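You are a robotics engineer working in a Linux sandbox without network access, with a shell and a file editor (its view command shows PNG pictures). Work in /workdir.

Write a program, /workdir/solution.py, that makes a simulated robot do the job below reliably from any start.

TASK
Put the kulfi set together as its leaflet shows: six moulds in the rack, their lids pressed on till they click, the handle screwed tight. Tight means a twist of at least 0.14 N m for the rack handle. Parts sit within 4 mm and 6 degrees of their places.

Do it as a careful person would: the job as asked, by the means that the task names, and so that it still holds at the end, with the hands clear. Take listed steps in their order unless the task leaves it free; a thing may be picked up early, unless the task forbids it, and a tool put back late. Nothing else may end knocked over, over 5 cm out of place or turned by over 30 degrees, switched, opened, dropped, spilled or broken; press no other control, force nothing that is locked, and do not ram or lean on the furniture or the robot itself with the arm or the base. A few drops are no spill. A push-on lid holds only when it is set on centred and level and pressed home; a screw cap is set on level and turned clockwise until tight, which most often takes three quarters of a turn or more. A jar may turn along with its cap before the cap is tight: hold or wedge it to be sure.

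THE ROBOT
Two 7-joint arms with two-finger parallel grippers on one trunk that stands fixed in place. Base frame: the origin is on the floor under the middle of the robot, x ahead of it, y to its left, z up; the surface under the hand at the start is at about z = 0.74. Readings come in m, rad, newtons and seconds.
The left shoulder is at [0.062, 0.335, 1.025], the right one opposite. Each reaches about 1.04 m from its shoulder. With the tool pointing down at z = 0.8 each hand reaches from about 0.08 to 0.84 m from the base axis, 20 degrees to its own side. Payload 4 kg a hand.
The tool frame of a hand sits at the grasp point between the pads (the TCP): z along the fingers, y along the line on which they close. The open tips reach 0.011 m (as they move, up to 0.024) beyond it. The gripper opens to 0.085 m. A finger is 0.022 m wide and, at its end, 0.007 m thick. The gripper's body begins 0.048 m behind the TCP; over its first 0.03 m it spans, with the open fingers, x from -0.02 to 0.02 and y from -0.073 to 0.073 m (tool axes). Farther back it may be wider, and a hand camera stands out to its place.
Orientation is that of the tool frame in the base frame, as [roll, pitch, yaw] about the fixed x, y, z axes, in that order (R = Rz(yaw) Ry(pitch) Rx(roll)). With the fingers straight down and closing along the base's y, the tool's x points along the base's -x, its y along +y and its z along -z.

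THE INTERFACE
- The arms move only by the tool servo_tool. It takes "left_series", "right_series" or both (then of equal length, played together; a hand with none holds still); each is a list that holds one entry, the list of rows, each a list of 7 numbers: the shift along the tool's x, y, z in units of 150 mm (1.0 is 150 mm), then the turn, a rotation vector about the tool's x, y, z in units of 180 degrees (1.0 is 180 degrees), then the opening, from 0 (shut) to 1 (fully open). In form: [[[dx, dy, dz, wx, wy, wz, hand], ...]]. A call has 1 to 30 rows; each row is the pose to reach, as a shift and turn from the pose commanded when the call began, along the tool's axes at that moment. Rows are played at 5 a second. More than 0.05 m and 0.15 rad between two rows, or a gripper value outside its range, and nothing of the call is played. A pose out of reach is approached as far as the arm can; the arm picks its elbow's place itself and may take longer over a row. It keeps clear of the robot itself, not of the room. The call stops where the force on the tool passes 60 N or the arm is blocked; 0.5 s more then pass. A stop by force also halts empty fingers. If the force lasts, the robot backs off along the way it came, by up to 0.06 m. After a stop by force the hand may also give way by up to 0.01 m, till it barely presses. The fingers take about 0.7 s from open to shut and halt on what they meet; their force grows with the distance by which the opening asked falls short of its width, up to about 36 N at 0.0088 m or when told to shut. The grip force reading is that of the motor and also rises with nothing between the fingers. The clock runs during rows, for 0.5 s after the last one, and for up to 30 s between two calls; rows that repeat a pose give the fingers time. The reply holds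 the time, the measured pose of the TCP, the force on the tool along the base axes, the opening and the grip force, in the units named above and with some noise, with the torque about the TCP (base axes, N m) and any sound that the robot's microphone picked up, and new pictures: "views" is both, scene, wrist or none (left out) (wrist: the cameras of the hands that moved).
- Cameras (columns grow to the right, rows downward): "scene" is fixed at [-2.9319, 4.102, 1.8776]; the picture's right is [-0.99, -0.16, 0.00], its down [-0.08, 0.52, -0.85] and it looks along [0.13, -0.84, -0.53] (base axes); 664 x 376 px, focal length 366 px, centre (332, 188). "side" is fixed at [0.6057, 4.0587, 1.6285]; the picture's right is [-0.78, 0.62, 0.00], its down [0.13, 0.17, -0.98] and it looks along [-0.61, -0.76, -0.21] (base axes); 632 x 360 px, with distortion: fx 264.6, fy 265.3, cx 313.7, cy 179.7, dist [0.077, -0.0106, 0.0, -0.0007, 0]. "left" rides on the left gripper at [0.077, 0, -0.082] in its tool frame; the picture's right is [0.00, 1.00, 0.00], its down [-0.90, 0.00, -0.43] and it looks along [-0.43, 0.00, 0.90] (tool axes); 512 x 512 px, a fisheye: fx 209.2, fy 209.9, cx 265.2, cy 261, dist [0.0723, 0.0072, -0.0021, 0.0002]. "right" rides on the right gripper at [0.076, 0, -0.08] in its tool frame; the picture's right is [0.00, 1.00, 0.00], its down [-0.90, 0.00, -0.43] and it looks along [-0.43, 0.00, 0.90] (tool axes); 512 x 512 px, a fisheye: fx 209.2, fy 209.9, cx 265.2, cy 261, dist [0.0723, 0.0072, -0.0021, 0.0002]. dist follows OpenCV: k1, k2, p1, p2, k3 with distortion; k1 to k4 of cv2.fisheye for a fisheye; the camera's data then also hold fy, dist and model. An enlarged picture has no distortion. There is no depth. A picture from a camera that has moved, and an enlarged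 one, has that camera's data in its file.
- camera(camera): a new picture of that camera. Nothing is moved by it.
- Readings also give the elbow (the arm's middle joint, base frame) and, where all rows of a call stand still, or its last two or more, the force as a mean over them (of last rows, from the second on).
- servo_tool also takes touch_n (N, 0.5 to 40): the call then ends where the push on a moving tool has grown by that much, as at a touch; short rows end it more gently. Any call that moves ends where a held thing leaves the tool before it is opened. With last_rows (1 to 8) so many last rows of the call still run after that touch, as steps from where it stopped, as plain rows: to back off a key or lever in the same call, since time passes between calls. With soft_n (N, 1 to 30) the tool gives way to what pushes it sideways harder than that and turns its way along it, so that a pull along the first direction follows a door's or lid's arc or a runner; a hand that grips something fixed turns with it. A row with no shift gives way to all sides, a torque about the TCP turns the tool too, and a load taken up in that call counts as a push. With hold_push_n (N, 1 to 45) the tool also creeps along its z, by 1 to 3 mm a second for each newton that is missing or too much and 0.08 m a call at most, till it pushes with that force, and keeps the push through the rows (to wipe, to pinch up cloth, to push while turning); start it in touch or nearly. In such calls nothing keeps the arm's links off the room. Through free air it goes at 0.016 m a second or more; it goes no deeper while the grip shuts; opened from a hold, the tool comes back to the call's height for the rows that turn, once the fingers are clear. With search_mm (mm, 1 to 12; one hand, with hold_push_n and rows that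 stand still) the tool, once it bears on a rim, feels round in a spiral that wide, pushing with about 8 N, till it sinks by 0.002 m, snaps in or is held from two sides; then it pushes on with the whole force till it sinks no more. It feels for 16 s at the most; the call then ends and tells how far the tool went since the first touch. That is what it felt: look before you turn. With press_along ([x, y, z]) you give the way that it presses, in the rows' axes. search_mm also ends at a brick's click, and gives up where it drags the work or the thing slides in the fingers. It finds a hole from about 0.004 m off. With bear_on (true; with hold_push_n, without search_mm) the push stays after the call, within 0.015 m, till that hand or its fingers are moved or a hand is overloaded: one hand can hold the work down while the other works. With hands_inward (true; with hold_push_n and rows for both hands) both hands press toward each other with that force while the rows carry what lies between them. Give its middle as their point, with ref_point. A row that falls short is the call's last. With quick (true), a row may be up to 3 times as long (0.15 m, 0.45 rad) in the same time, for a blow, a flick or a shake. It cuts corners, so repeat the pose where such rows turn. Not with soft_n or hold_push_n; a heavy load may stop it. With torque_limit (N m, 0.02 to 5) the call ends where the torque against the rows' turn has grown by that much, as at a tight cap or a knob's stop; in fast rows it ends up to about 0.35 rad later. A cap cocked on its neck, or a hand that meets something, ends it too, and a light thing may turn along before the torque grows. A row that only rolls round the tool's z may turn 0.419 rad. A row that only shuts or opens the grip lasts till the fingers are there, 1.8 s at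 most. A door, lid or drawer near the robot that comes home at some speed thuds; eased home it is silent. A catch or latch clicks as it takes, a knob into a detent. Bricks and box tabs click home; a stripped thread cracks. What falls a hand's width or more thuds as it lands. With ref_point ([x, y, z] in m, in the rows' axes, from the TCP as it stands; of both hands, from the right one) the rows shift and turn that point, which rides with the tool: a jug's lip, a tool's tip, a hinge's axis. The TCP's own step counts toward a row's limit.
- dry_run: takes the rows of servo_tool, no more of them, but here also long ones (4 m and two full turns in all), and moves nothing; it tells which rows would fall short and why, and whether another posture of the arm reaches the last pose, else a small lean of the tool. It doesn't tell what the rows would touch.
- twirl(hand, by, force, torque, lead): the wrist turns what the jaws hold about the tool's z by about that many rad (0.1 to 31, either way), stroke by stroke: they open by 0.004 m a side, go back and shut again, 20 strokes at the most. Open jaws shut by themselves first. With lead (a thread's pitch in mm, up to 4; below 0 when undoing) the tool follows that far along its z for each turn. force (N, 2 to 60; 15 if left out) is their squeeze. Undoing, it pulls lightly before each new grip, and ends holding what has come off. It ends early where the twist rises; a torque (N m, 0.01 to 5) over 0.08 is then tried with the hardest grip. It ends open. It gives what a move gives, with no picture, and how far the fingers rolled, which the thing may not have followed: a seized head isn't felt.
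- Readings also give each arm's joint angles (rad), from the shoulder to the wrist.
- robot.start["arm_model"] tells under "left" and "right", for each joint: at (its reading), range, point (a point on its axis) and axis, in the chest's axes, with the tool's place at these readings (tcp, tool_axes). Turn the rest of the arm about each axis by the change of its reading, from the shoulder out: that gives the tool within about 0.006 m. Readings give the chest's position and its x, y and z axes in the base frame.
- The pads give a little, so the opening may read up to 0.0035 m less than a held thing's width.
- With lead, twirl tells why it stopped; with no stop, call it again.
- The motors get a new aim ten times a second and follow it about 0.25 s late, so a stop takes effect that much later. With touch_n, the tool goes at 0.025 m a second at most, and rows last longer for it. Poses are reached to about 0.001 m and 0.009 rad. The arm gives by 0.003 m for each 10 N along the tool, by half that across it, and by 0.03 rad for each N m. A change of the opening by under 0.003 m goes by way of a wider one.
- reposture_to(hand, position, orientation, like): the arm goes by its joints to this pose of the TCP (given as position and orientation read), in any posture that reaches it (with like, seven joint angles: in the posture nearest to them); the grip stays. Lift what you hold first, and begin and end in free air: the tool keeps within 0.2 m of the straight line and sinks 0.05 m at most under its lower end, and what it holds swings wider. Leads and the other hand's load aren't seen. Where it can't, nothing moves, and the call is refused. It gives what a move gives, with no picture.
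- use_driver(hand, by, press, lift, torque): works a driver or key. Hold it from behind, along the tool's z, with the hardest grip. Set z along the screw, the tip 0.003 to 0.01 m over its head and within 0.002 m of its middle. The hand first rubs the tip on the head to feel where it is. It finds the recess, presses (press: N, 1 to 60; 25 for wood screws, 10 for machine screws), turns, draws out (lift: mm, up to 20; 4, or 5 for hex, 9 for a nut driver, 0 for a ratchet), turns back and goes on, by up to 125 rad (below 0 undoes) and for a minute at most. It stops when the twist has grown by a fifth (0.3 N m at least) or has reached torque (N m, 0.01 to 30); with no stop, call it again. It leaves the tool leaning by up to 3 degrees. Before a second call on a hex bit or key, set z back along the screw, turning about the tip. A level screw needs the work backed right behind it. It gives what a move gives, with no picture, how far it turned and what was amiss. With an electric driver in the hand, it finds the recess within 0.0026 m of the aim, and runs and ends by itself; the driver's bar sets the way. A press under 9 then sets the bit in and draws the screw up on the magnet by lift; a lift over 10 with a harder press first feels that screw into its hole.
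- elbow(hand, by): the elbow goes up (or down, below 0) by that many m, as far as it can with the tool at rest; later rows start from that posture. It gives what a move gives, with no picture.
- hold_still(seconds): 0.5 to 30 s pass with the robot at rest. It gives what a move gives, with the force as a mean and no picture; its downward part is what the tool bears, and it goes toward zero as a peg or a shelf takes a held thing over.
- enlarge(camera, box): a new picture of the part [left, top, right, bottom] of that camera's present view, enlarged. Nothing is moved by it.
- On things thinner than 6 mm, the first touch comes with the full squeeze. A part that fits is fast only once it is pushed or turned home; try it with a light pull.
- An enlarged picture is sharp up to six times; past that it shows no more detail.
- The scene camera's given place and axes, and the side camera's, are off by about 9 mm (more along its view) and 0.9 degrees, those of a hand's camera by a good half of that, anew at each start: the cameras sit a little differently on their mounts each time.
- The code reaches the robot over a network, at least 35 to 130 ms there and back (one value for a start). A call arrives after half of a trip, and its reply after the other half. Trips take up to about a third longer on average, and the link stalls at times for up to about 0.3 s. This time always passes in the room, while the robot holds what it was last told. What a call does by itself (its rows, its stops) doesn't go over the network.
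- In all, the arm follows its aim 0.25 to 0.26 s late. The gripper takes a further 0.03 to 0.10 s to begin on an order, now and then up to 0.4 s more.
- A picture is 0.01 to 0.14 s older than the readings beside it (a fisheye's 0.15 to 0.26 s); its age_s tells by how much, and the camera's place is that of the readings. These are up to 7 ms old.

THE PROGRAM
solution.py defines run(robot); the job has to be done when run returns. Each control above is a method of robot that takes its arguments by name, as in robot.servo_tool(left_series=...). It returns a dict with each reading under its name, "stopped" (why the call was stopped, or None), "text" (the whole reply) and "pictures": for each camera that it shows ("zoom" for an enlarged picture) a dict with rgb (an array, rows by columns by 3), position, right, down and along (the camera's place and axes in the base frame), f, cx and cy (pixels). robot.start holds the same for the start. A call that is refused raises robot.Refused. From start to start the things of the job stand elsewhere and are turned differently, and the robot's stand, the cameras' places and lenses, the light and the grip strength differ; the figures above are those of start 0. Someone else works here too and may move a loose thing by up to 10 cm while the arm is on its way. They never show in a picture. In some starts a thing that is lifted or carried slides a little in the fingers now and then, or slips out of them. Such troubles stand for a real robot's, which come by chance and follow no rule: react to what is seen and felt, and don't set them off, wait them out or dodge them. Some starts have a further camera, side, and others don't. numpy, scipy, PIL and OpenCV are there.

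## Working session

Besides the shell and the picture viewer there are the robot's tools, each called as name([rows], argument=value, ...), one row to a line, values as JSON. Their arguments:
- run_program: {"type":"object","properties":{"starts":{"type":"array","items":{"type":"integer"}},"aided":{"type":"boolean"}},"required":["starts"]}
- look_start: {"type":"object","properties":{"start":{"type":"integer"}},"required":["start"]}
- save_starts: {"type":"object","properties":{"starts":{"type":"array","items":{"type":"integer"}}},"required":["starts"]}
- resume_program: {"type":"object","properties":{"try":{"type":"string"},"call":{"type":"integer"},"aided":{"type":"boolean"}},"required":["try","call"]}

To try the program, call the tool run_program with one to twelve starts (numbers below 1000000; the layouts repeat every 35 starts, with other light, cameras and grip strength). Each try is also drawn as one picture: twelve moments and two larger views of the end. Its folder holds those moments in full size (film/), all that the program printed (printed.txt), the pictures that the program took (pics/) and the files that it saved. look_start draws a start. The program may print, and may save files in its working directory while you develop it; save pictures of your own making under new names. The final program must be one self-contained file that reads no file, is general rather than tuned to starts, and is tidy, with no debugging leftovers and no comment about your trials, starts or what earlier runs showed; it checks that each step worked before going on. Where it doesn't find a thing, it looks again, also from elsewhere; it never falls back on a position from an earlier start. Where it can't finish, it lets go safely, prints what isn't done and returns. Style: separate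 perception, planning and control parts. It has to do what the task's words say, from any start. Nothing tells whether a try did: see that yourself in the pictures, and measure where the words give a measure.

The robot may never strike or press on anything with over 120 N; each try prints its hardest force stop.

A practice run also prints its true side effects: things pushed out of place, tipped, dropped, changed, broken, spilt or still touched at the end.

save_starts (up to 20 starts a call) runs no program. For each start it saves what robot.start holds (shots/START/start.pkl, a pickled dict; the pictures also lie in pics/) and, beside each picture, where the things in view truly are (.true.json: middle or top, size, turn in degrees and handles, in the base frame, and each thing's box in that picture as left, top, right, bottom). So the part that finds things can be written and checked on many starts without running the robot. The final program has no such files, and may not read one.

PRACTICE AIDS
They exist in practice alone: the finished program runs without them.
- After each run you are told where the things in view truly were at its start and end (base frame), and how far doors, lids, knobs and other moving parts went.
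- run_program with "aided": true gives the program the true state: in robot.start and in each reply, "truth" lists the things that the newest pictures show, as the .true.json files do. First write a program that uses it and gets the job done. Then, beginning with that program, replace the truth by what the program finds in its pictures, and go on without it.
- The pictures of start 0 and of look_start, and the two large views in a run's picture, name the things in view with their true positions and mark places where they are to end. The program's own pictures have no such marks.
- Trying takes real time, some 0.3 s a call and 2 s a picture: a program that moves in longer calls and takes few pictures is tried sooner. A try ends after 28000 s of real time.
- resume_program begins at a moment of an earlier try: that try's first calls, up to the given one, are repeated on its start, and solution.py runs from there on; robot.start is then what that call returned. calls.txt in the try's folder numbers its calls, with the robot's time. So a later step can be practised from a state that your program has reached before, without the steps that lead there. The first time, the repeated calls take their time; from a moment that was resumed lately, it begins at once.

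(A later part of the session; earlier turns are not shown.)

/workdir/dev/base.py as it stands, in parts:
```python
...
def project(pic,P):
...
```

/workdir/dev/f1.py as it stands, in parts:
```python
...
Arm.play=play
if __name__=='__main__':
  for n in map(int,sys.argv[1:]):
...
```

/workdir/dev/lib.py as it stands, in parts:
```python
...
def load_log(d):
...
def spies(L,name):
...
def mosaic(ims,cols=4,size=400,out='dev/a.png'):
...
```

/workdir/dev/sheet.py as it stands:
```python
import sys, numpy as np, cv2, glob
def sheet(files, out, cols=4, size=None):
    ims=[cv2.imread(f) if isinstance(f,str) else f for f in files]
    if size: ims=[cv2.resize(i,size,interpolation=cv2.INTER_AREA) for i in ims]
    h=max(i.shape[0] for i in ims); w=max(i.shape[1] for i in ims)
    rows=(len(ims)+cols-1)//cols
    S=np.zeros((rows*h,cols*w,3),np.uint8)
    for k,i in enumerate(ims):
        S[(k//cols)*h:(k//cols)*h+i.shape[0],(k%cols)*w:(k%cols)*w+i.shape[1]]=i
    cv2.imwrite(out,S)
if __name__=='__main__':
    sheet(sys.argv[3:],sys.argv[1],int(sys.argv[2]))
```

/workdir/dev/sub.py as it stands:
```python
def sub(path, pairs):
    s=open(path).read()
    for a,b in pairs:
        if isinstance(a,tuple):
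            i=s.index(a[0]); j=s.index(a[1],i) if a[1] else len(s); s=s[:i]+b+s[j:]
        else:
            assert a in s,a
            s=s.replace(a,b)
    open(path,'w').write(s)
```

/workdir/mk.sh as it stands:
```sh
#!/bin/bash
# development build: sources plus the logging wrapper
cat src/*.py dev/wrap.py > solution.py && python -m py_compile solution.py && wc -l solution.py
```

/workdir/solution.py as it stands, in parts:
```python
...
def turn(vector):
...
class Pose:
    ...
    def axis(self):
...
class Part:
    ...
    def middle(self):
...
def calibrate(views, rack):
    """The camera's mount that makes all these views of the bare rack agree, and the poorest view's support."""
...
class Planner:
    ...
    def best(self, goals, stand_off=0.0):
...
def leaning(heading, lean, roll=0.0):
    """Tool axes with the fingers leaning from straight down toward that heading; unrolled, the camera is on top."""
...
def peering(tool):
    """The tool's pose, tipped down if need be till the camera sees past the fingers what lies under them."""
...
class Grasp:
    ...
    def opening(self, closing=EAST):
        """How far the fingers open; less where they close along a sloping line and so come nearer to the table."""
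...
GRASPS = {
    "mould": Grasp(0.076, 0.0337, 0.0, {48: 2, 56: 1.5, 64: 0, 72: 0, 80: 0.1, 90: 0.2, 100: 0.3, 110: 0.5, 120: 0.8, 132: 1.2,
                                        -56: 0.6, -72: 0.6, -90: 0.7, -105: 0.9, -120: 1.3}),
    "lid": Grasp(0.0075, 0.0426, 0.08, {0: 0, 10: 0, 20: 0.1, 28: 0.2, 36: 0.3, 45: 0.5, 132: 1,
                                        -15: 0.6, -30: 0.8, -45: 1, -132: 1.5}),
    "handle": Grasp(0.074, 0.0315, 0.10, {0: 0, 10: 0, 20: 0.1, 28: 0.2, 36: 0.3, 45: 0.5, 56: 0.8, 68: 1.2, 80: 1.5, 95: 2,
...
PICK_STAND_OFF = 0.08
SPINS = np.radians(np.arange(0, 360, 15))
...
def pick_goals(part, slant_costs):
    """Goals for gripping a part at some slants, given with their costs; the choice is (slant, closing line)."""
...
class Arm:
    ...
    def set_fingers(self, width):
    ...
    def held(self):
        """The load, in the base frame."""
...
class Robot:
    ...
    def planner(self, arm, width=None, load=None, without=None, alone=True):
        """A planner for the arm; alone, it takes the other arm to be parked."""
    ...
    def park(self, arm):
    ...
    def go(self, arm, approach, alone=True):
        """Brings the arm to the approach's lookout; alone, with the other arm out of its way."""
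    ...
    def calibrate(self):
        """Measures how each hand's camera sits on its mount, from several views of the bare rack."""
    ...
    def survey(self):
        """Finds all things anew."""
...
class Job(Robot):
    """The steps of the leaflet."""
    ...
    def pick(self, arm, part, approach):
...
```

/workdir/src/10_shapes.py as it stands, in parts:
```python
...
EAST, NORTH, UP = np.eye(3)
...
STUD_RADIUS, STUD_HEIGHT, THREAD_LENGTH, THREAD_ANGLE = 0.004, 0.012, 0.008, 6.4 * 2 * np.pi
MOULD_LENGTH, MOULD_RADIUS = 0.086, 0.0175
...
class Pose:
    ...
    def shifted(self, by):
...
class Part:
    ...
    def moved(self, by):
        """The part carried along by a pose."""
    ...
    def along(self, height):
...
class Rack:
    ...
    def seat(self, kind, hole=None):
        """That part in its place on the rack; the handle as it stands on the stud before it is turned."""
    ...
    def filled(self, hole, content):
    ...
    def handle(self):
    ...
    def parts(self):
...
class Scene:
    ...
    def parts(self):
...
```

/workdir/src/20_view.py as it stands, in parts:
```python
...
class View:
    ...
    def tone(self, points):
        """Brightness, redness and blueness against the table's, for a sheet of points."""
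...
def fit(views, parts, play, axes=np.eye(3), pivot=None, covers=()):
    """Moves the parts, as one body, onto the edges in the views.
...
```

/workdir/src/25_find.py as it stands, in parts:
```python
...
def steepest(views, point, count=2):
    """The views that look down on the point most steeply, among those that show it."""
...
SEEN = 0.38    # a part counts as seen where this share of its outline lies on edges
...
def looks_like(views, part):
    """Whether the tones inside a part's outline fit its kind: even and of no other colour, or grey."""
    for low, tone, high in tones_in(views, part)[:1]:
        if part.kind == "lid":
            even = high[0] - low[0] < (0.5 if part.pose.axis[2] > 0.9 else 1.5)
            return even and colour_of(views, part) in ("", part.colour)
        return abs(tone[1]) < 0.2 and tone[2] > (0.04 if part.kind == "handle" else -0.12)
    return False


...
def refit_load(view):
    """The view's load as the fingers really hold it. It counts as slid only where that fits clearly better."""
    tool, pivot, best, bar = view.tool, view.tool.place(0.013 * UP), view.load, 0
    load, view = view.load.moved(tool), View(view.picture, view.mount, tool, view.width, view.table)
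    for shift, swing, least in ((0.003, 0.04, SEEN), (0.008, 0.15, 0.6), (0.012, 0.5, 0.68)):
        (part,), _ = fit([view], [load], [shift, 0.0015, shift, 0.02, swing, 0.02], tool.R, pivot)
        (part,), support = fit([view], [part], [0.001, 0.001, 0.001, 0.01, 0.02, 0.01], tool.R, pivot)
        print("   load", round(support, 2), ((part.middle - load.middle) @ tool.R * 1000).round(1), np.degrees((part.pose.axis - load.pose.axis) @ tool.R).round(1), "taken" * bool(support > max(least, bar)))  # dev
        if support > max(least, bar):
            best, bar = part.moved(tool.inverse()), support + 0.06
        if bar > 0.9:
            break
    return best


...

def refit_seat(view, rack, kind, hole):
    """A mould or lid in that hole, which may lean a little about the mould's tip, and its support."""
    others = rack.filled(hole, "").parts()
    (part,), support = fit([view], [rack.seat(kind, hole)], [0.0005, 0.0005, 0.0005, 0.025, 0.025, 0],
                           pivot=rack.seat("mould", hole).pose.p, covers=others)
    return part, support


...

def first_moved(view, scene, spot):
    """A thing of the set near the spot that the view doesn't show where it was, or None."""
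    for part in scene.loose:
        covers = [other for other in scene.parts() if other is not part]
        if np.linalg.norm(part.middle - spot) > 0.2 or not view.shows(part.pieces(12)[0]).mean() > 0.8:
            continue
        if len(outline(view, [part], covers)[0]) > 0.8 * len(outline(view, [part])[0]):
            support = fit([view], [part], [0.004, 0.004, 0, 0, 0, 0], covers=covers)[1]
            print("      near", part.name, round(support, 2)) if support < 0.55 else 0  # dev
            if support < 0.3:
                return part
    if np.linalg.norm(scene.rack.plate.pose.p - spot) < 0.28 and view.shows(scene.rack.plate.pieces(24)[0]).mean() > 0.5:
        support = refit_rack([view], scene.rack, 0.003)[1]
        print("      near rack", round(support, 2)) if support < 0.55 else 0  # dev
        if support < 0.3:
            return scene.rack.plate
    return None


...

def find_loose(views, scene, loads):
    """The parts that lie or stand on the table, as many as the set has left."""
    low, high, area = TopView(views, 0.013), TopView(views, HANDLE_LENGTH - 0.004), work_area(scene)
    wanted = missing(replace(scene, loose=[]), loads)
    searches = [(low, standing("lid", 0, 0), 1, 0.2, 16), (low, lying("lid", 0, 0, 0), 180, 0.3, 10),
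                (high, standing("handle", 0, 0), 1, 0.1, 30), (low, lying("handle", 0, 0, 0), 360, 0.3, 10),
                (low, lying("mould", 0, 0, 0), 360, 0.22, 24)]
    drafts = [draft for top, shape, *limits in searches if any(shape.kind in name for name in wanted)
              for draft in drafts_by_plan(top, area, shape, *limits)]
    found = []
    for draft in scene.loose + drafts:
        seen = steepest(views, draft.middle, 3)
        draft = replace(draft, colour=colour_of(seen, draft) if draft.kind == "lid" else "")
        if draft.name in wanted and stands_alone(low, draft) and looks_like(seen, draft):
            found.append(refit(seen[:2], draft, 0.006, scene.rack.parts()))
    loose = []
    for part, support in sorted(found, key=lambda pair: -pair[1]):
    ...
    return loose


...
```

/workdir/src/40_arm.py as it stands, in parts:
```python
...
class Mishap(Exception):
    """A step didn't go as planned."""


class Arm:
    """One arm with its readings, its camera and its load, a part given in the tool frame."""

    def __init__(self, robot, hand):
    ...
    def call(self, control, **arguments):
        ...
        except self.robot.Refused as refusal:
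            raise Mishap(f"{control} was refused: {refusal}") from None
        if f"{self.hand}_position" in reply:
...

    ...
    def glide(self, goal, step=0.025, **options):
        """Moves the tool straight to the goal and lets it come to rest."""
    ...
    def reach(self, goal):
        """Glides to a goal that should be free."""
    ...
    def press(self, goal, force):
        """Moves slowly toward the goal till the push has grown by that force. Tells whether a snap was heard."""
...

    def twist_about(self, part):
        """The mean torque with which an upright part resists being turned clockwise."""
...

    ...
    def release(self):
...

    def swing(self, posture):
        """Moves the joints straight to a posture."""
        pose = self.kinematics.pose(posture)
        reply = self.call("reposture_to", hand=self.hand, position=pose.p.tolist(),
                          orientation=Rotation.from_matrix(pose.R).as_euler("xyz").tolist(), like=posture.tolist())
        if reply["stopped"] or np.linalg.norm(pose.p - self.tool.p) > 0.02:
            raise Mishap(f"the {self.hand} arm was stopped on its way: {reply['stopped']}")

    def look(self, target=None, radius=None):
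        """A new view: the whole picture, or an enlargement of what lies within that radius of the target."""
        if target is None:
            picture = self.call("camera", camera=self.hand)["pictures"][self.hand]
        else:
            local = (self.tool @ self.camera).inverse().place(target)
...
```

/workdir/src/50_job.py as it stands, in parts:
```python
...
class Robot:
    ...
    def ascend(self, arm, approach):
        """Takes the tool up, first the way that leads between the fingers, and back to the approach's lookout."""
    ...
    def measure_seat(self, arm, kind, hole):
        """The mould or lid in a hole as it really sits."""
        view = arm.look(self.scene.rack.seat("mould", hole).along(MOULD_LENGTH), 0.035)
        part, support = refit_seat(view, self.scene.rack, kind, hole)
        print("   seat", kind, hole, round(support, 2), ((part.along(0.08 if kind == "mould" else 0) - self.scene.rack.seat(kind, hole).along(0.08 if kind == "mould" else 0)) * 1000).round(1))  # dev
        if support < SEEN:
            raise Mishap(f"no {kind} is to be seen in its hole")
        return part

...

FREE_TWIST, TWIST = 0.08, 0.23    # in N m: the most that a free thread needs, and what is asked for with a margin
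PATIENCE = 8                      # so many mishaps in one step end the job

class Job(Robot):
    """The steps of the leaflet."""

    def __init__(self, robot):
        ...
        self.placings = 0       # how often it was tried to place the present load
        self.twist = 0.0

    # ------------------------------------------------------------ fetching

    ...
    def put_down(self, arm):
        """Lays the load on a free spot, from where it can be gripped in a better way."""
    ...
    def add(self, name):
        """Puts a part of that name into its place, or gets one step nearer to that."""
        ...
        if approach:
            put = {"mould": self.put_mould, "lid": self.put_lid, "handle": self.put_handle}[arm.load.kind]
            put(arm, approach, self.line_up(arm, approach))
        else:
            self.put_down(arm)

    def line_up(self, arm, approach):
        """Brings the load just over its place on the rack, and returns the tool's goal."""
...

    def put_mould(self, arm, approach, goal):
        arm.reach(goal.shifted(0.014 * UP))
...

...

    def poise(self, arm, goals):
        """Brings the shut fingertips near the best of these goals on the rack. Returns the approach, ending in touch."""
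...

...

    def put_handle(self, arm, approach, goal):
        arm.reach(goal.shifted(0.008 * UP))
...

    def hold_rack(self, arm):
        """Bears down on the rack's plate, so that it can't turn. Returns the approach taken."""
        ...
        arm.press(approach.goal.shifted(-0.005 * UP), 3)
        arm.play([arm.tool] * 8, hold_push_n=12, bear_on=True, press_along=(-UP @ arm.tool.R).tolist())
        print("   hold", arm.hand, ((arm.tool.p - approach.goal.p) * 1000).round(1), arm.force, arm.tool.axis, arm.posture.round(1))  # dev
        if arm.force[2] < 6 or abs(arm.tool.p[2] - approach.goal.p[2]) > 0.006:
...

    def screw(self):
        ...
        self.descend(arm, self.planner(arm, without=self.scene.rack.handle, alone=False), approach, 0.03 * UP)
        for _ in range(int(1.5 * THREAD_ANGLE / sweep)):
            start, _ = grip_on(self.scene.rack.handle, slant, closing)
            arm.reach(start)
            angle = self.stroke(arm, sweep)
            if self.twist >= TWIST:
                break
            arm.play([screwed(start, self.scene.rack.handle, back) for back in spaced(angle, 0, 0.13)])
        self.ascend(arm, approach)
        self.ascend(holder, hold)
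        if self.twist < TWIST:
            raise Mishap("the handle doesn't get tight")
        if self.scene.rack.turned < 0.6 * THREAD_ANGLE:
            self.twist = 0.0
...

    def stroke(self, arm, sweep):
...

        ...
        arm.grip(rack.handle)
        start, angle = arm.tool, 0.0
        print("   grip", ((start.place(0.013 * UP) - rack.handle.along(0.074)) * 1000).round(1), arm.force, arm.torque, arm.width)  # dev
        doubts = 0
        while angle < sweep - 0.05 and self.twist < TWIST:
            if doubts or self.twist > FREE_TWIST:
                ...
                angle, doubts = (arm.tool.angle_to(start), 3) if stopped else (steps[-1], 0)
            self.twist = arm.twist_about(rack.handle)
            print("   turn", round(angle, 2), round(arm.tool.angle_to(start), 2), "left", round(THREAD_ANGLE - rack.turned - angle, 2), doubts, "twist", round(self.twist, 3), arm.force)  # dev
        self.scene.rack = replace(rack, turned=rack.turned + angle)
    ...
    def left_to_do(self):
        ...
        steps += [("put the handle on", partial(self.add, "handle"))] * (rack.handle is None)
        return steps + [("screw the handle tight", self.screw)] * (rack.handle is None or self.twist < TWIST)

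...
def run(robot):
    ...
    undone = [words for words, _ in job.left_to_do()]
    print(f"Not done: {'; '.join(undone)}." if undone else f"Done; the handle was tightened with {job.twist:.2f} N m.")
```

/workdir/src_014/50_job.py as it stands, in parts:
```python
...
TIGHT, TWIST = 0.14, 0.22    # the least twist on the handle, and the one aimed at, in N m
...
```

```bash
cd /workdir; cat > dev/ed.py <<'EOF'
from sub import sub
sub('/workdir/src/25_find.py',[
('''        return abs(tone[1]) < 0.2 and tone[2] > (0.04 if part.kind == "handle" else -0.12)''',
 '''        return abs(tone[1]) < 0.2 and tone[2] > (0.04 if part.kind == "handle" and tone[0] > -1.3 else -0.12)'''),
('even and of no other colour, or grey.','even and of no other colour, or grey to black.'),
])
sub('/workdir/src/40_arm.py',[
('''    """A step didn't go as planned."""
''','''    """A step didn't go as planned."""


class Refusal(Mishap):
    """The robot refused a call, and nothing has moved."""
'''),
('raise Mishap(f"{control} was refused: {refusal}") from None','raise Refusal(f"{control} was refused: {refusal}") from None'),
(('    def swing(self, posture):','        if reply["stopped"] or np.linalg.norm(pose.p'),'''    def swing(self, posture):
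        """Moves the joints straight to a posture; in shorter legs if the robot finds no way."""
        pose = self.kinematics.pose(posture)
        try:
            reply = self.call("reposture_to", hand=self.hand, position=pose.p.tolist(),
                              orientation=Rotation.from_matrix(pose.R).as_euler("xyz").tolist(), like=posture.tolist())
        except Refusal:
            if np.abs(posture - self.posture).max() < 0.5:
                raise
            print("   refused", self.posture.round(2), posture.round(2))  # dev
            self.swing((self.posture + posture) / 2)
            return self.swing(posture)
'''),
('''    def twist_about(self, part):''','''    def bear_down(self, force, **options):
        """Lets the tool creep straight down till it pushes with that force."""
        return self.play([self.tool] * 8, hold_push_n=force, press_along=(-UP @ self.tool.R).tolist(), **options)

    def twist_about(self, part):'''),
])
sub('/workdir/src/50_job.py',[
(('FREE_TWIST, TWIST =','\n\nclass Job'),'''FREE_TWIST, TIGHT, TWIST = 0.08, 0.15, 0.23    # in N m: the most a free thread needs; what will do; what is aimed at
PATIENCE = 8    # so many mishaps in one step end the job
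'''),
('''        self.twist = 0.0

    # ---''','''        self.twists = [0.0]     # what was felt in the small steps that tighten the handle

    # ---'''),
('''            put = {"mould": self.put_mould, "lid": self.put_lid, "handle": self.put_handle}[arm.load.kind]
            put(arm, approach, self.line_up(arm, approach))
        else:
            self.put_down(arm)
''','''            self.place(arm, approach)
        else:
            self.put_down(arm)

    def place(self, arm, approach):
        """Tries to set the load into its place on the rack. If it doesn't go in, it stays in the hand."""
        kind, hole = arm.load.kind, approach.choice
        goal = self.line_up(arm, approach)
        if not {"mould": self.sink_mould, "lid": self.press_lid, "handle": self.find_stud}[kind](arm, goal, hole):
            print(f"The {arm.load.name} didn't go into its place.")
            return self.ascend(arm, approach)
        rack = self.scene.rack
        self.scene.rack = replace(rack, turned=0.0) if kind == "handle" else rack.filled(hole, kind)
        arm.release()
        self.ascend(arm, approach)
        self.measure_seat(arm, kind, hole)
'''),
(('    def put_mould(self','    def poise('),'''    def sink_mould(self, arm, goal, _):
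        arm.glide(goal.shifted(0.014 * UP), touch_n=4)
        if arm.tool.p[2] < goal.p[2] + 0.017:
            arm.press(goal.shifted(-0.002 * UP), 2.5)
        print("   in", ((arm.tool.p - goal.p) * 1000).round(1), arm.force)  # dev
        return arm.tool.p[2] < goal.p[2] + 0.004

    def press_lid(self, arm, goal, hole):
        arm.reach(goal.shifted(0.012 * UP))
        if any(arm.press(goal.shifted(-0.004 * UP), force) for force in (12, 8)):
            self.clicked.add(hole)
        print("   press", hole in self.clicked, ((arm.tool.p - goal.p) * 1000).round(1), arm.force)  # dev
        return hole in self.clicked or (arm.force[2] > 3 and arm.tool.p[2] < goal.p[2] + 0.004)

    def find_stud(self, arm, goal, _):
        goal = goal.shifted(globals().get("OFFSET", 0))  # dev
        arm.reach(goal.shifted(0.008 * UP))
        arm.press(goal.shifted(-0.003 * UP), 3)
        print("   stud", ((arm.tool.p - goal.p) * 1000).round(1), arm.force)  # dev
        if 0.002 < arm.tool.p[2] - goal.p[2] < 0.007:
            arm.bear_down(3, search_mm=4)
            print("   search", ((arm.tool.p - goal.p) * 1000).round(1), arm.force)  # dev
        return arm.tool.p[2] < goal.p[2] + 0.002

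'''),
(('    def put_handle(self','    def hold_rack('),''),
('''        arm.play([arm.tool] * 8, hold_push_n=12, bear_on=True, press_along=(-UP @ arm.tool.R).tolist())
''','''        arm.bear_down(12, bear_on=True)
'''),
('''        """The mould or lid in a hole as it really sits."""
        view = arm.look(self.scene.rack.seat("mould", hole).along(MOULD_LENGTH), 0.035)
''','''        """The mould or lid in a hole, or the handle on its stud, as it really sits."""
        top = self.scene.rack.seat("handle" if hole is None else "mould", hole).along(MOULD_LENGTH)
        view = arm.look(top, 0.05 if hole is None else 0.035)
'''),
('f"no {kind} is to be seen in its hole"','f"no {kind} is to be seen in its place"'),
('''        for _ in range(int(1.5 * THREAD_ANGLE / sweep)):
''','''        self.twists = [0.0]
        for _ in range(int(1.5 * THREAD_ANGLE / sweep)):
'''),
('''            if self.twist >= TWIST:
                break
''','''            if self.turned_enough():
                break
'''),
('''        if self.twist < TWIST:
            raise Mishap("the handle doesn't get tight")
''','''        if max(self.twists) < TIGHT:
            raise Mishap("the handle doesn't get tight")
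'''),
('''            self.twist = 0.0
            raise Mishap("the handle binds before it is down")
''','''            self.twists = [0.0]
            raise Mishap("the handle binds before it is down")

    def turned_enough(self):
        """Whether the twist has reached its aim, or has stayed short of it for so long that the fingers must be slipping."""
        return max(self.twists) >= TWIST or sum(twist > FREE_TWIST for twist in self.twists) >= 20
'''),
('self.twist < TWIST:\n            if doubts or self.twist > FREE_TWIST:','not self.turned_enough():\n            if doubts or self.twists[-1] > FREE_TWIST:'),
('self.twist = arm.twist_about(rack.handle)','self.twists.append(arm.twist_about(rack.handle))'),
('round(self.twist, 3), arm.force)  # dev','round(self.twists[-1], 3), arm.force) if doubts or self.twists[-1] > 0.06 else 0  # dev'),
('''        print("   grip", ((start.place(0.013 * UP) - rack.handle.along(0.074)) * 1000).round(1), arm.force, arm.torque, arm.width)  # dev
        doubts = 0
''',''),
('start, angle = arm.tool, 0.0','start, angle, doubts = arm.tool, 0.0, 0'),
('self.twist < TWIST)','max(self.twists) < TIGHT)'),
('{job.twist:.2f}','{max(job.twists):.2f}'),
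('# what was felt in the small steps that tighten the handle','# what was felt as the handle was turned'),
])
sub('/workdir/src/25_find.py',[
(('def refit_seat(','def first_moved('),'''def refit_seat(view, rack, kind, hole=None):
    """That part in its place on the rack, where it may lean a little about its foot, and its support."""
    if kind == "handle":
        part, others, play = rack.handle or rack.seat(kind), replace(rack, turned=None), [0.001, 0.001, 0.002, 0.04, 0.04, 0]
    else:
        part, others, play = rack.seat(kind, hole), rack.filled(hole, ""), [0.0005, 0.0005, 0.0005, 0.025, 0.025, 0]
    foot = (rack.seat("mould", hole) if kind == "lid" else part).pose.p
    (part,), support = fit([view], [part], play, pivot=foot, covers=others.parts())
    return part, support


def read_rack(view, rack):
    """The rack with what the view shows in its holes and on its stud; in doubt, with what was there before."""
    for hole in range(6):
        supports = {kind: refit_seat(view, rack, kind, hole)[1] for kind in ("mould", "lid")}
        print("   hole", hole, *np.round(list(supports.values()), 2), repr(rack.holes[hole]), end=";")  # dev
        supports[""] = SEEN + 0.1
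        supports[rack.holes[hole]] += 0.1
        rack = rack.filled(hole, max(supports, key=supports.get))
    support = refit_seat(view, rack, "handle")[1]
    print("   handle", round(support, 2), rack.handle is not None)  # dev
    return replace(rack, turned=(rack.turned or 0.0) if support > SEEN + 0.2 * (rack.handle is None) else None)


'''),
('''        print("   load", round(support, 2), ((part.middle - load.middle) @ tool.R * 1000).round(1), np.degrees((part.pose.axis - load.pose.axis) @ tool.R).round(1), "taken" * bool(support > max(least, bar)))  # dev
        if support > max(least, bar):
''','''        if support > max(least, bar):
            print("   load", round(support, 2), ((part.middle - load.middle) @ tool.R * 1000).round(1), np.degrees((part.pose.axis - load.pose.axis) @ tool.R).round(1))  # dev
'''),
])
EOF
cd dev; python ed.py; cd ..; ./mk.sh; cat runs/016_start4/calls.txt | sed -n '1p;60p;100p;200p;300p'; python - <<'EOF'
import pickle,json,glob
print(json.load(open(glob.glob('/workdir/shots/0/pics/*right*.true.json')[0]))['things'][8])
EOF
```

```text
1865 solution.py
1 10.5 s reposture_to
60 156.6 s reposture_to
100 232.5 s reposture_to
200 420.8 s servo_tool
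300 571.3 s camera
{'name': 'yellow mould lid', 'centre': [0.458, -0.292, 0.747], 'size': [0.043, 0.043, 0.015], 'yaw': 173.0, 'tilt': 0, 'foot_top_z': [0.74, 0.755], 'box': [310, 184, 335, 209]}
```

```bash
cd /workdir; cat > dev/e5.py <<'EOF'

def run(robot):
    job = Job(robot); job.calibrate(); job.survey()
    rnd = np.random.default_rng(int(robot.start['left_position'][0] * 1e4))
    def truth(arm, kind, near):
        r = arm.call('camera', camera=arm.hand)
        T = [t for t in r.get('truth', []) if ('lid' in t['name']) == (kind == 'lid') and (kind in t['name'])]
        T.sort(key=lambda t: np.linalg.norm(np.array(t['centre'][:2]) - near[:2]))
        return [(t['centre'], t['tilt']) for t in T[:1]]
    todo = sorted([p for p in job.scene.loose if p.kind == 'lid'], key=lambda p: np.linalg.norm(p.middle[:2] - [0.5, -0.1]))
    todo += [p for p in job.scene.loose if p.kind == 'mould'][:3]
    for k, part in enumerate(todo):
        try:
            flip = k < 2
            arm = job.arms[int(part.middle[1] > -0.1)]
            slants = {45: 0} if flip else {0: 0, 10: 0, 20: 0} if part.kind == 'lid' else {64: 0, 72: 0}
            ap = job.planner(arm, GRASPS[part.kind].opening(), without=part).best(pick_goals(part, slants), PICK_STAND_OFF)
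            if ap is None: continue
            job.pick(arm, part, ap)
            spot = np.array([*part.middle[:2], rnd.uniform(0.90, 0.98)])
            if flip: goals = [(Pose(spot * [1, 1, 0] + 0.9 * UP, leaning(h, np.radians(72), np.pi)), 0, None) for h in SPINS]
            elif part.kind == 'lid': goals = [(Pose(spot, turn(rnd.normal(0, 0.15, 3)) @ arm.tool.R), 0, None)]
            else: goals = [(Pose(spot, leaning(h, np.radians(rnd.uniform(0, 70)))), 0, None) for h in SPINS]
            a2 = job.planner(arm).best(goals)
            job.go(arm, a2); arm.glide(a2.hover)
            tilt = np.degrees(np.arccos(arm.held().pose.axis[2])); at = arm.held().middle
            arm.load = None; arm.opening = (arm.width + 0.004) / 0.085
            r = arm.play([arm.tool.shifted(np.array([-0.012 * i, 0, 0])) for i in range(1, 6)])
            arm.set_fingers(1); arm.glide(peering(arm.tool))
            print('DROP', part.name, at.round(3), 'tilt', tilt.round(), r.get('heard'), truth(arm, part.kind, at))
            job.scene.loose.append(part)
        except Mishap as m: print('mishap', m); arm.load = None
    job.survey()
    for arm in job.arms: job.park(arm)
EOF
cat src/*.py dev/e5.py dev/wrap.py > solution.py
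```

```text
(no output)
```

run_program(starts=[2,8,11,15], aided=true)

```text
start 2: the program ran to its end; ended at 406 s after 187 calls; force stops 0; side effects: none; picture: runs/017_start2/film.png
truly, at the start (base frame, m): kulfi rack middle [0.534, -0.128, 0.773], turned -98.0 degrees; kulfi mould middle [0.463, 0.033, 0.752], turned -178.0 degrees; kulfi mould middle [0.522, -0.29, 0.752], turned -36.0 degrees; kulfi mould middle [0.566, 0.045, 0.752], turned -178.0 degrees; kulfi mould middle [0.608, -0.338, 0.752], turned -19.0 degrees; kulfi mould middle [0.72, 0.05, 0.752], turned 163.0 degrees; kulfi mould middle [0.692, -0.329, 0.752], turned -39.0 degrees; green mould lid middle [0.789, -0.054, 0.747], turned -49.0 degrees; yellow mould lid middle [0.791, -0.325, 0.747], turned -170.0 degrees; pink mould lid middle [0.581, 0.156, 0.747], turned -136.0 degrees; green mould lid middle [0.431, -0.399, 0.747], turned 178.0 degrees; yellow mould lid middle [0.339, 0.105, 0.747], turned 101.0 degrees; pink mould lid middle [0.716, -0.07, 0.747], turned 14.0 degrees; rack handle middle [0.808, 0.065, 0.783], turned -11.0 degrees; crown cover middle [0.715, 0.255, 0.747], turned -90.0 degrees; pan support middle [0.595, 0.38, 0.766], turned -90.0 degrees
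truly, at the end (base frame, m): kulfi rack middle [0.534, -0.128, 0.773], turned -98.0 degrees; kulfi mould middle [0.463, 0.033, 0.752], turned -178.0 degrees; kulfi mould middle [0.522, -0.29, 0.752], turned -36.0 degrees; kulfi mould middle [0.609, 0.072, 0.783], turned -164.0 degrees; kulfi mould middle [0.608, -0.338, 0.752], turned -19.0 degrees; kulfi mould middle [0.721, 0.051, 0.752], turned 161.0 degrees; kulfi mould middle [0.692, -0.329, 0.752], turned -39.0 degrees; green mould lid middle [0.789, -0.054, 0.747], turned -49.0 degrees; yellow mould lid middle [0.777, -0.325, 0.747], turned -166.0 degrees; pink mould lid middle [0.641, 0.164, 0.747], turned -150.0 degrees; green mould lid middle [0.412, -0.39, 0.747], turned 148.0 degrees; yellow mould lid middle [0.385, 0.185, 0.747], turned -57.0 degrees; pink mould lid middle [0.676, 0.016, 0.747], turned 118.0 degrees; rack handle middle [0.808, 0.065, 0.783], turned -11.0 degrees; pan support middle [0.595, 0.38, 0.766], turned -90.0 degrees
llow lid', [0.792, -0.324, 0.747]), ('mould', [0.609, -0.338, 0.752]), ('pink lid', [0.716, -0.069, 0.747]), ('mould', [0.721, 0.05, 0.752]), ('mould', [0.693, -0.329, 0.752])] 78
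left picks pink lid at [ 0.716 -0.069  0.747] slant 45 tilt 0.0 cost 1.68
   part 0.8 [ 0.2 -0.1  0. ]
   load 0.87 [ 0.1 -0.3  1.7] [-0.1 -0.  -0.1]
DROP pink lid [ 0.721 -0.09   0.931] tilt 117.0 None [([0.789, -0.054, 0.747], 0)]
left picks yellow lid at [0.34  0.105 0.747] slant 45 tilt 0.0 cost 1.75
   part 0.86 [-0.2 -0.5  0. ]
   load 0.94 [ 0.7 -0.5  0.4] [-0.4 -0.  -0.4]
DROP yellow lid [0.329 0.087 0.931] tilt 116.0 thud [([0.385, 0.185, 0.747], 0)]
left picks pink lid at [0.581 0.156 0.747] slant 0 tilt 0.0 cost 0.53
   part 0.75 [ 0.1 -0.4  0. ]
   load 0.91 [ 0.8 -0.2  0.4] [ 0.6 -0.2  0. ]
DROP pink lid [0.582 0.157 0.948] tilt 3.0 thud [([0.641, 0.164, 0.747], 0)]
left picks green lid at [ 0.788 -0.054  0.747] slant 20 tilt 0.0 cost 1.07
      near pink lid 0.13
mishap the pink lid is no longer where it was
right picks green lid at [ 0.431 -0.398  0.747] slant 0 tilt 0.0 cost 0.71
   part 0.84 [ 0.2 -1.4  0. ]
   load 0.95 [-1.4  0.8 -0.9] [0.7 0.3 0. ]
DROP green lid [ 0.429 -0.397  0.916] tilt 5.0 thud [([0.412, -0.39, 0.747], 0)]
right picks yellow lid at [ 0.792 -0.324  0.747] slant 10 tilt 0.0 cost 0.74
   part 0.8 [ 0.  -0.9  0. ]
   load 0.93 [-0.2  0.8  0.2] [0.9 0.1 0.2]
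mishap the right arm can't get where it is needed
left picks mould at [0.464 0.033 0.752] slant 64 tilt -0.0 cost 0.71
      near yellow lid 0.05
mishap the yellow lid is no longer where it was
left picks mould at [0.566 0.045 0.752] slant 64 tilt 0.0 cost 0.53
   part 0.75 [-0.2 -0.2  0. ]
   load 0.83 [-0.8  0.   1.1] [ 0.3 -0.2  0.6]
DROP mould [0.541 0.031 0.888] tilt 61.0 thud [([0.463, 0.033, 0.752], 83)]
right picks mould at [ 0.522 -0.29   0.752] slant 72 tilt 0.0 cost 0.53
      near green lid 0.18
mishap the green lid is no longer where it was
   rack quality 0.57 0.86
   survey -0.49199999999999977 [ 0.5341 -0.1281  0.74  ] [('handle', [0.808, 0.065, 0.783]), ('green lid', [0.412, -0.39, 0.747]), ('yellow lid', [0.386, 0.185, 0.747]), ('green lid', [0.788, -0.053, 0.747]), ('yellow lid', [0.778, -0.324, 0.747]), ('mould', [0.609, -0.338, 0.752]), ('mould', [0.464, 0.033, 0.752]), ('pink lid', [0.641, 0.164, 0.747]), ('mould', [0.522, -0.289, 0.752]), ('pink lid', [0.676, 0.016, 0.747]), ('mould', [0.721, 0.051, 0.752]), ('mould', [0.693, -0.329, 0.752])] 66
real 413 s, cpu 91 s

start 8: the program ran to its end; ended at 410 s after 189 calls; force stops 0; side effects: none; picture: runs/017_start8/film.png
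truly, at the start (base frame, m): kulfi rack middle [0.43, -0.163, 0.773], turned -1.0 degrees; kulfi mould middle [0.501, -0.007, 0.752], turned 168.0 degrees; kulfi mould middle [0.521, -0.357, 0.752], turned -47.0 degrees; kulfi mould middle [0.602, 0.028, 0.752], turned 145.0 degrees; kulfi mould middle [0.744, -0.232, 0.752], turned -39.0 degrees; kulfi mould middle [0.645, -0.088, 0.752], turned 153.0 degrees; kulfi mould middle [0.639, -0.287, 0.752], turned -33.0 degrees; green mould lid middle [0.362, 0.068, 0.747], turned 2.0 degrees; yellow mould lid middle [0.674, -0.454, 0.747], turned -175.0 degrees; pink mould lid middle [0.82, -0.091, 0.747], turned -112.0 degrees; green mould lid middle [0.564, -0.163, 0.747], turned -175.0 degrees; yellow mould lid middle [0.777, 0.115, 0.747], turned 175.0 degrees; pink mould lid middle [0.639, -0.382, 0.747], turned -142.0 degrees; rack handle middle [0.751, -0.128, 0.783], turned 157.0 degrees; pan support middle [0.595, 0.33, 0.766], turned -90.0 degrees; crown cover middle [0.715, 0.205, 0.747], turned -90.0 degrees
truly, at the end (base frame, m): kulfi rack middle [0.43, -0.163, 0.773], turned -1.0 degrees; kulfi mould middle [0.501, -0.007, 0.752], turned 168.0 degrees; kulfi mould middle [0.497, -0.459, 0.783], turned 55.0 degrees; kulfi mould middle [0.602, 0.028, 0.752], turned 145.0 degrees; kulfi mould middle [0.744, -0.231, 0.752], turned -38.0 degrees; kulfi mould middle [0.679, -0.082, 0.752], turned 87.0 degrees; kulfi mould middle [0.639, -0.287, 0.752], turned -33.0 degrees; green mould lid middle [0.384, 0.24, 0.747], turned 79.0 degrees; yellow mould lid middle [0.674, -0.454, 0.747], turned -175.0 degrees; pink mould lid middle [0.82, -0.091, 0.747], turned -112.0 degrees; green mould lid middle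 [0.534, -0.07, 0.747], turned 25.0 degrees; yellow mould lid middle [0.764, 0.116, 0.747], turned -178.0 degrees; pink mould lid middle [0.752, -0.304, 0.747], turned 107.0 degrees; rack handle middle [0.751, -0.128, 0.783], turned 157.0 degrees; pan support middle [0.595, 0.33, 0.766], turned -90.0 degrees
-0.09, 0.752]), ('mould', [0.502, -0.007, 0.752]), ('pink lid', [0.818, -0.091, 0.747]), ('yellow lid', [0.779, 0.114, 0.747]), ('green lid', [0.564, -0.163, 0.747]), ('mould', [0.602, 0.028, 0.752]), ('yellow lid', [0.673, -0.456, 0.747]), ('mould', [0.639, -0.288, 0.752]), ('pink lid', [0.639, -0.382, 0.747]), ('mould', [0.744, -0.231, 0.752])] 158
right picks green lid at [ 0.564 -0.163  0.747] slant 45 tilt 0.0 cost 1.88
   part 0.87 [-0.5 -0.5  0. ]
   load 0.94 [-1.7 -0.4 -0.3] [-0.   0.1 -0. ]
DROP green lid [ 0.569 -0.182  0.934] tilt 117.0 thud [([0.534, -0.07, 0.747], 180)]
left picks green lid at [0.363 0.068 0.747] slant 45 tilt 0.0 cost 1.53
   part 0.88 [-0.7 -0.7  0. ]
   load 0.94 [ 0.1 -0.2  0.5] [-0.3 -0.  -0.3]
DROP green lid [0.353 0.051 0.931] tilt 117.0 thud [([0.384, 0.24, 0.747], 180)]
right picks pink lid at [ 0.639 -0.382  0.747] slant 0 tilt 0.0 cost 0.62
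   part 0.85 [0.3 0.5 0. ]
   load 0.9 [ 0.5 -0.5 -0.4] [ 0.5 -0.1  0. ]
DROP pink lid [ 0.637 -0.384  0.923] tilt 14.0 thud [([0.674, -0.454, 0.747], 0)]
left picks yellow lid at [0.779 0.114 0.747] slant 10 tilt 0.0 cost 0.8
   part 0.85 [-1.5  0.5  0. ]
   load 0.88 [ 0.1 -0.  -0.6] [0.7 0.1 0.1]
mishap the left arm can't get where it is needed
right picks yellow lid at [ 0.673 -0.456  0.747] slant 0 tilt 0.0 cost 0.73
      near pink lid 0.01
mishap the pink lid is no longer where it was
right picks mould at [ 0.521 -0.357  0.752] slant 72 tilt 0.0 cost 0.52
   part 0.77 [ 1.3 -0.1  0. ]
   load 0.79 [-0.7 -0.4  2.3] [ 0.  -0.2  0. ]
DROP mould [ 0.522 -0.332  0.889] tilt 60.0 thud [([0.639, -0.287, 0.752], 83)]
left picks mould at [ 0.646 -0.09   0.752] slant 64 tilt 0.0 cost 0.66
   part 0.81 [-1.4  1.3  0. ]
   load 0.81 [-1.7 -0.5  1.8] [0.  0.2 0. ]
DROP mould [ 0.622 -0.095  0.892] tilt 51.0 thud [([0.679, -0.082, 0.752], 83)]
left picks mould at [ 0.502 -0.007  0.752] slant 72 tilt 0.0 cost 0.54
      near green lid 0.01
mishap the green lid is no longer where it was
   rack quality 0.55 0.85
   survey -0.5399999999999998 [ 0.4322 -0.1628  0.74  ] [('mould', [0.678, -0.081, 0.752]), ('handle', [0.753, -0.128, 0.783]), ('yellow lid', [0.766, 0.116, 0.747]), ('pink lid', [0.818, -0.091, 0.747]), ('mould', [0.502, -0.007, 0.752]), ('yellow lid', [0.673, -0.456, 0.747]), ('mould', [0.602, 0.028, 0.752]), ('mould', [0.639, -0.288, 0.752]), ('pink lid', [0.752, -0.303, 0.747]), ('mould', [0.744, -0.231, 0.752]), ('green lid', [0.533, -0.07, 0.747])] 86
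real 419 s, cpu 92 s

start 11: the program ran to its end; ended at 421 s after 197 calls; force stops 0; side effects: none; picture: runs/017_start11/film.png
truly, at the start (base frame, m): kulfi rack middle [0.577, -0.138, 0.773], turned -92.0 degrees; kulfi mould middle [0.52, 0.058, 0.752], turned 169.0 degrees; kulfi mould middle [0.432, -0.203, 0.752], turned -19.0 degrees; kulfi mould middle [0.607, 0.021, 0.752], turned 143.0 degrees; kulfi mould middle [0.585, -0.317, 0.752], turned -41.0 degrees; kulfi mould middle [0.721, -0.048, 0.752], turned 153.0 degrees; kulfi mould middle [0.725, -0.3, 0.752], turned -52.0 degrees; green mould lid middle [0.798, 0.117, 0.747], turned 102.0 degrees; yellow mould lid middle [0.804, -0.432, 0.747], turned -24.0 degrees; pink mould lid middle [0.805, 0.001, 0.747], turned -6.0 degrees; green mould lid middle [0.434, -0.413, 0.747], turned 38.0 degrees; yellow mould lid middle [0.426, 0.125, 0.747], turned -152.0 degrees; pink mould lid middle [0.716, -0.404, 0.747], turned 46.0 degrees; rack handle middle [0.404, -0.082, 0.783], turned -81.0 degrees; crown cover middle [0.715, 0.255, 0.747], turned -90.0 degrees; pan support middle [0.595, 0.38, 0.766], turned -90.0 degrees
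truly, at the end (base frame, m): kulfi rack middle [0.577, -0.138, 0.773], turned -92.0 degrees; kulfi mould middle [0.535, 0.06, 0.752], turned 72.0 degrees; kulfi mould middle [0.432, -0.201, 0.752], turned -18.0 degrees; kulfi mould middle [0.607, 0.021, 0.752], turned 143.0 degrees; kulfi mould middle [0.585, -0.317, 0.752], turned -41.0 degrees; kulfi mould middle [0.721, -0.048, 0.752], turned 153.0 degrees; kulfi mould middle [0.725, -0.3, 0.752], turned -52.0 degrees; green mould lid middle [0.842, 0.142, 0.747], turned 103.0 degrees; yellow mould lid middle [0.782, -0.458, 0.747], turned -75.0 degrees; pink mould lid middle [0.772, 0.002, 0.747], turned -1.0 degrees; green mould lid middle [0.437, -0.272, 0.747], turned -137.0 degrees; yellow mould lid middle [0.478, 0.225, 0.747], turned 15.0 degrees; pink mould lid middle [0.709, -0.403, 0.747], turned 48.0 degrees; rack handle middle [0.404, -0.082, 0.783], turned -81.0 degrees; pan support middle [0.595, 0.38, 0.766], turned -90.0 degrees
', [0.426, 0.125, 0.747]), ('pink lid', [0.716, -0.402, 0.747]), ('mould', [0.727, -0.299, 0.752]), ('mould', [0.426, -0.212, 0.752])] 64
left picks yellow lid at [0.426 0.125 0.747] slant 45 tilt 0.0 cost 1.66
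   part 0.81 [ 0.5 -0.   0. ]
   load 0.93 [-0.9 -0.6  1.8] [-0.4 -0.3 -0.4]
DROP yellow lid [0.415 0.107 0.932] tilt 117.0 thud [([0.478, 0.225, 0.747], 0)]
right picks green lid at [ 0.434 -0.411  0.747] slant 45 tilt 0.0 cost 1.65
   part 0.86 [-0.4 -1.6  0. ]
   load 0.94 [0.6 0.3 1.3] [-0.   0.2 -0. ]
DROP green lid [ 0.435 -0.433  0.93 ] tilt 117.0 thud [([0.437, -0.272, 0.747], 0)]
left picks pink lid at [0.805 0.001 0.747] slant 20 tilt 0.0 cost 1.09
   part 0.69 [0.4 0.8 0. ]
   load 0.85 [-0.5 -0.4  1. ] [ 0.  -0.3  0. ]
mishap the left arm can't get where it is needed
left picks green lid at [0.798 0.118 0.747] slant 10 tilt 0.0 cost 0.62
   part 0.9 [ 0.3 -0.7  0. ]
   load 0.87 [ 0.1 -0.4  0.5] [ 0.7 -0.2  0.1]
DROP green lid [0.802 0.12  0.908] tilt 9.0 thud [([0.842, 0.142, 0.747], 0)]
right picks pink lid at [ 0.716 -0.402  0.747] slant 0 tilt 0.0 cost 0.78
   part 0.79 [ 0.2 -0.7  0. ]
   load 0.86 [0.5 0.5 0.5] [0.5 0.  0. ]
mishap the right arm can't get where it is needed
right picks yellow lid at [ 0.805 -0.431  0.747] slant 20 tilt 0.0 cost 1.35
   part 0.93 [-0.2 -1.2  0. ]
   load 0.94 [0.5 0.1 1.2] [-0.2  0.3 -0.1]
DROP yellow lid [ 0.809 -0.438  0.932] tilt 12.0 thud [([0.782, -0.458, 0.747], 180)]
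left picks mould at [ 0.721 -0.048  0.752] slant 64 tilt -0.0 cost 0.65
      near green lid 0.11
mishap the green lid is no longer where it was
left picks mould at [0.52  0.058 0.752] slant 72 tilt -0.0 cost 0.61
   part 0.7 [-0.6  0.2  0. ]
   load 0.84 [-0.4 -0.7  1.2] [0.  0.9 0. ]
DROP mould [0.495 0.058 0.915] tilt 58.0 thud [([0.535, 0.06, 0.752], 83)]
right picks mould at [ 0.585 -0.316  0.752] slant 72 tilt 0.0 cost 0.61
      near mould 0.28
mishap the mould is no longer where it was
   rack quality 0.58 0.86
   survey -0.49199999999999977 [ 0.5767 -0.1373  0.74  ] [('green lid', [0.841, 0.142, 0.747]), ('handle', [0.404, -0.082, 0.783]), ('mould', [0.585, -0.316, 0.752]), ('yellow lid', [0.478, 0.225, 0.747]), ('mould', [0.721, -0.047, 0.752]), ('pink lid', [0.772, 0.002, 0.747]), ('yellow lid', [0.784, -0.459, 0.747]), ('mould', [0.535, 0.06, 0.752]), ('mould', [0.607, 0.022, 0.752]), ('green lid', [0.437, -0.272, 0.747]), ('pink lid', [0.71, -0.402, 0.747]), ('mould', [0.727, -0.299, 0.752])] 98
real 427 s, cpu 90 s

start 15: the program ran to its end; ended at 429 s after 191 calls; force stops 0; side effects: none; picture: runs/017_start15/film.png
truly, at the start (base frame, m): kulfi rack middle [0.578, -0.147, 0.773], turned -90.0 degrees; kulfi mould middle [0.515, 0.091, 0.752], turned 178.0 degrees; kulfi mould middle [0.447, -0.274, 0.752], turned -34.0 degrees; kulfi mould middle [0.615, 0.069, 0.752], turned 161.0 degrees; kulfi mould middle [0.588, -0.298, 0.752], turned -18.0 degrees; kulfi mould middle [0.721, -0.051, 0.752], turned 140.0 degrees; kulfi mould middle [0.685, -0.345, 0.752], turned -6.0 degrees; green mould lid middle [0.792, 0.101, 0.747], turned 72.0 degrees; yellow mould lid middle [0.784, -0.266, 0.747], turned 54.0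 degrees; pink mould lid middle [0.528, -0.013, 0.747], turned 48.0 degrees; green mould lid middle [0.498, -0.438, 0.747], turned 107.0 degrees; yellow mould lid middle [0.311, 0.022, 0.747], turned 134.0 degrees; pink mould lid middle [0.417, -0.15, 0.747], turned 73.0 degrees; rack handle middle [0.717, -0.196, 0.783], turned -108.0 degrees; crown cover middle [0.715, 0.255, 0.747], turned -90.0 degrees; pan support middle [0.595, 0.38, 0.766], turned -90.0 degrees
truly, at the end (base frame, m): kulfi rack middle [0.578, -0.147, 0.773], turned -90.0 degrees; kulfi mould middle [0.582, 0.402, 0.752], turned 158.0 degrees; kulfi mould middle [0.447, -0.274, 0.752], turned -34.0 degrees; kulfi mould middle [0.615, 0.069, 0.752], turned 161.0 degrees; kulfi mould middle [0.588, -0.298, 0.752], turned -18.0 degrees; kulfi mould middle [0.721, -0.051, 0.752], turned 140.0 degrees; kulfi mould middle [0.685, -0.345, 0.752], turned -6.0 degrees; green mould lid middle [0.779, 0.108, 0.747], turned 71.0 degrees; yellow mould lid middle [0.767, -0.264, 0.747], turned 54.0 degrees; pink mould lid middle [0.567, 0.031, 0.747], turned -102.0 degrees; green mould lid middle [0.596, -0.419, 0.747], turned 101.0 degrees; yellow mould lid middle [0.235, -0.024, 0.747], turned 135.0 degrees; pink mould lid middle [0.411, -0.161, 0.747], turned 55.0 degrees; rack handle middle [0.717, -0.196, 0.783], turned -108.0 degrees; pan support middle [0.595, 0.38, 0.766], turned -90.0 degrees
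18, -0.15, 0.747]), ('mould', [0.685, -0.345, 0.752]), ('mould', [0.589, -0.298, 0.752]), ('mould', [0.615, 0.07, 0.752]), ('pink lid', [0.527, -0.013, 0.747])] 184
left picks pink lid at [ 0.527 -0.013  0.747] slant 45 tilt 0.0 cost 1.62
   part 0.8 [-0.  -0.2  0. ]
   load 0.86 [0.2 0.5 1.2] [-0.3 -0.  -0.3]
DROP pink lid [ 0.529 -0.034  0.93 ] tilt 116.0 thud [([0.53, 0.061, 0.757], 32)]
right picks pink lid at [ 0.418 -0.15   0.747] slant 45 tilt 0.0 cost 2.05
   part 0.74 [-0.6  0.1  0. ]
   load 0.96 [-0.7  0.2 -1. ] [-0.3  0.1 -0.3]
DROP pink lid [ 0.403 -0.137  0.932] tilt 117.0 thud [([0.411, -0.161, 0.747], 180)]
left picks yellow lid at [0.311 0.022 0.747] slant 0 tilt 0.0 cost 0.67
   part 0.83 [-0.5  0.4  0. ]
   load 0.92 [0.  0.6 0.6] [0.7 0.2 0. ]
DROP yellow lid [0.31  0.023 0.897] tilt 3.0 thud [([0.235, -0.024, 0.747], 180)]
right picks yellow lid at [ 0.783 -0.266  0.747] slant 10 tilt 0.0 cost 0.82
   part 0.85 [ 0.9 -0.2  0. ]
   load 0.95 [-1.4  0.   0. ] [1.2 0.1 0.2]
mishap the right arm can't get where it is needed
right picks green lid at [ 0.498 -0.437  0.747] slant 20 tilt 0.0 cost 1.83
   part 0.91 [-0.5 -0.6  0. ]
mishap the right fingers shut to 0.000 m, which doesn't fit the green lid
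left picks green lid at [0.794 0.102 0.747] slant 10 tilt 0.0 cost 0.82
   part 0.91 [-1.4 -1.1  0. ]
   load 0.9 [-0.7  0.5  0. ] [ 1.2 -0.   0.2]
mishap the left arm can't get where it is needed
left picks mould at [ 0.721 -0.051  0.752] slant 72 tilt -10.0 cost 1.11
      near pink lid 0.03
mishap the pink lid is no longer where it was
left picks mould at [0.515 0.091 0.752] slant 64 tilt -0.0 cost 0.57
   part 0.65 [-0.4 -0.6  0. ]
   load 0.9 [-1.6  0.5  0. ] [ 0.1 -0.3  0.1]
DROP mould [0.501 0.065 0.888] tilt 63.0 thud, thud [([0.615, 0.069, 0.752], 83)]
right picks mould at [ 0.448 -0.274  0.752] slant 72 tilt 0.0 cost 0.46
      near green lid 0.04
mishap the green lid is no longer where it was
   rack quality 0.56 0.87
   survey -0.49199999999999977 [ 0.5782 -0.1461  0.74  ] [('green lid', [0.781, 0.108, 0.747]), ('handle', [0.717, -0.195, 0.783]), ('mould', [0.721, -0.051, 0.752]), ('yellow lid', [0.235, -0.025, 0.747]), ('mould', [0.448, -0.274, 0.752]), ('green lid', [0.595, -0.419, 0.747]), ('yellow lid', [0.767, -0.263, 0.747]), ('mould', [0.589, -0.299, 0.752]), ('mould', [0.615, 0.07, 0.752]), ('mould', [0.684, -0.344, 0.752]), ('pink lid', [0.411, -0.162, 0.747]), ('pink lid', [0.566, 0.032, 0.747])] 216
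real 432 s, cpu 93 s
```

```bash
cd /workdir/dev; cat > d6.py <<'EOF'
from lib import *
def last_survey(d):
    L=load_log(d); a,r=spies(L,'find_loose')[-1]; T={}
    for n,_,x in L[a[0][0].index:]:
        if isinstance(x,dict):
            for t in x.get('truth',[]): T[(t['name'],tuple(np.round(t['centre'],2)))]=t
    return a,r,list(T.values())
if __name__=='__main__':
  ims=[]
  for s in (2,8,11,15):
    (views,scene,_),found,T=last_survey(f'017_start{s}')
    up=0
    for t in T:
        lid='lid' in t['name']
        if t['tilt']>150 or (lid and up<1 and t['tilt']<5):
            up+=t['tilt']<5
            c=np.array(t['centre']); print(s,t['name'],c,t['tilt'])
            for v in steepest(views,c,2):
                u=v.project(c); im=cv2.getRectSubPix(v.picture['rgb'],(70,70),tuple(map(float,u)))[...,::-1]
                im=cv2.resize(im,(200,200),interpolation=cv2.INTER_CUBIC).copy(); cv2.putText(im,f"{s} {t['tilt']}",(3,14),0,.5,(0,255,255)); ims.append(im)
  mosaic(ims,8,180)
EOF
python d6.py
```

```text
2 kulfi mould [0.609 0.072 0.783] 180
2 green mould lid [ 0.789 -0.054  0.747] 0
8 kulfi mould [ 0.497 -0.459  0.783] 180
8 green mould lid [0.384 0.24  0.747] 180
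8 yellow mould lid [ 0.674 -0.454  0.747] 0
8 green mould lid [ 0.534 -0.07   0.747] 180
8 pink mould lid [ 0.752 -0.304  0.747] 180
11 green mould lid [0.842 0.142 0.747] 0
11 yellow mould lid [ 0.782 -0.458  0.747] 180
15 green mould lid [0.779 0.108 0.747] 0
15 pink mould lid [0.567 0.031 0.747] 180
15 yellow mould lid [ 0.235 -0.024  0.747] 180
15 pink mould lid [ 0.411 -0.161  0.747] 180
```

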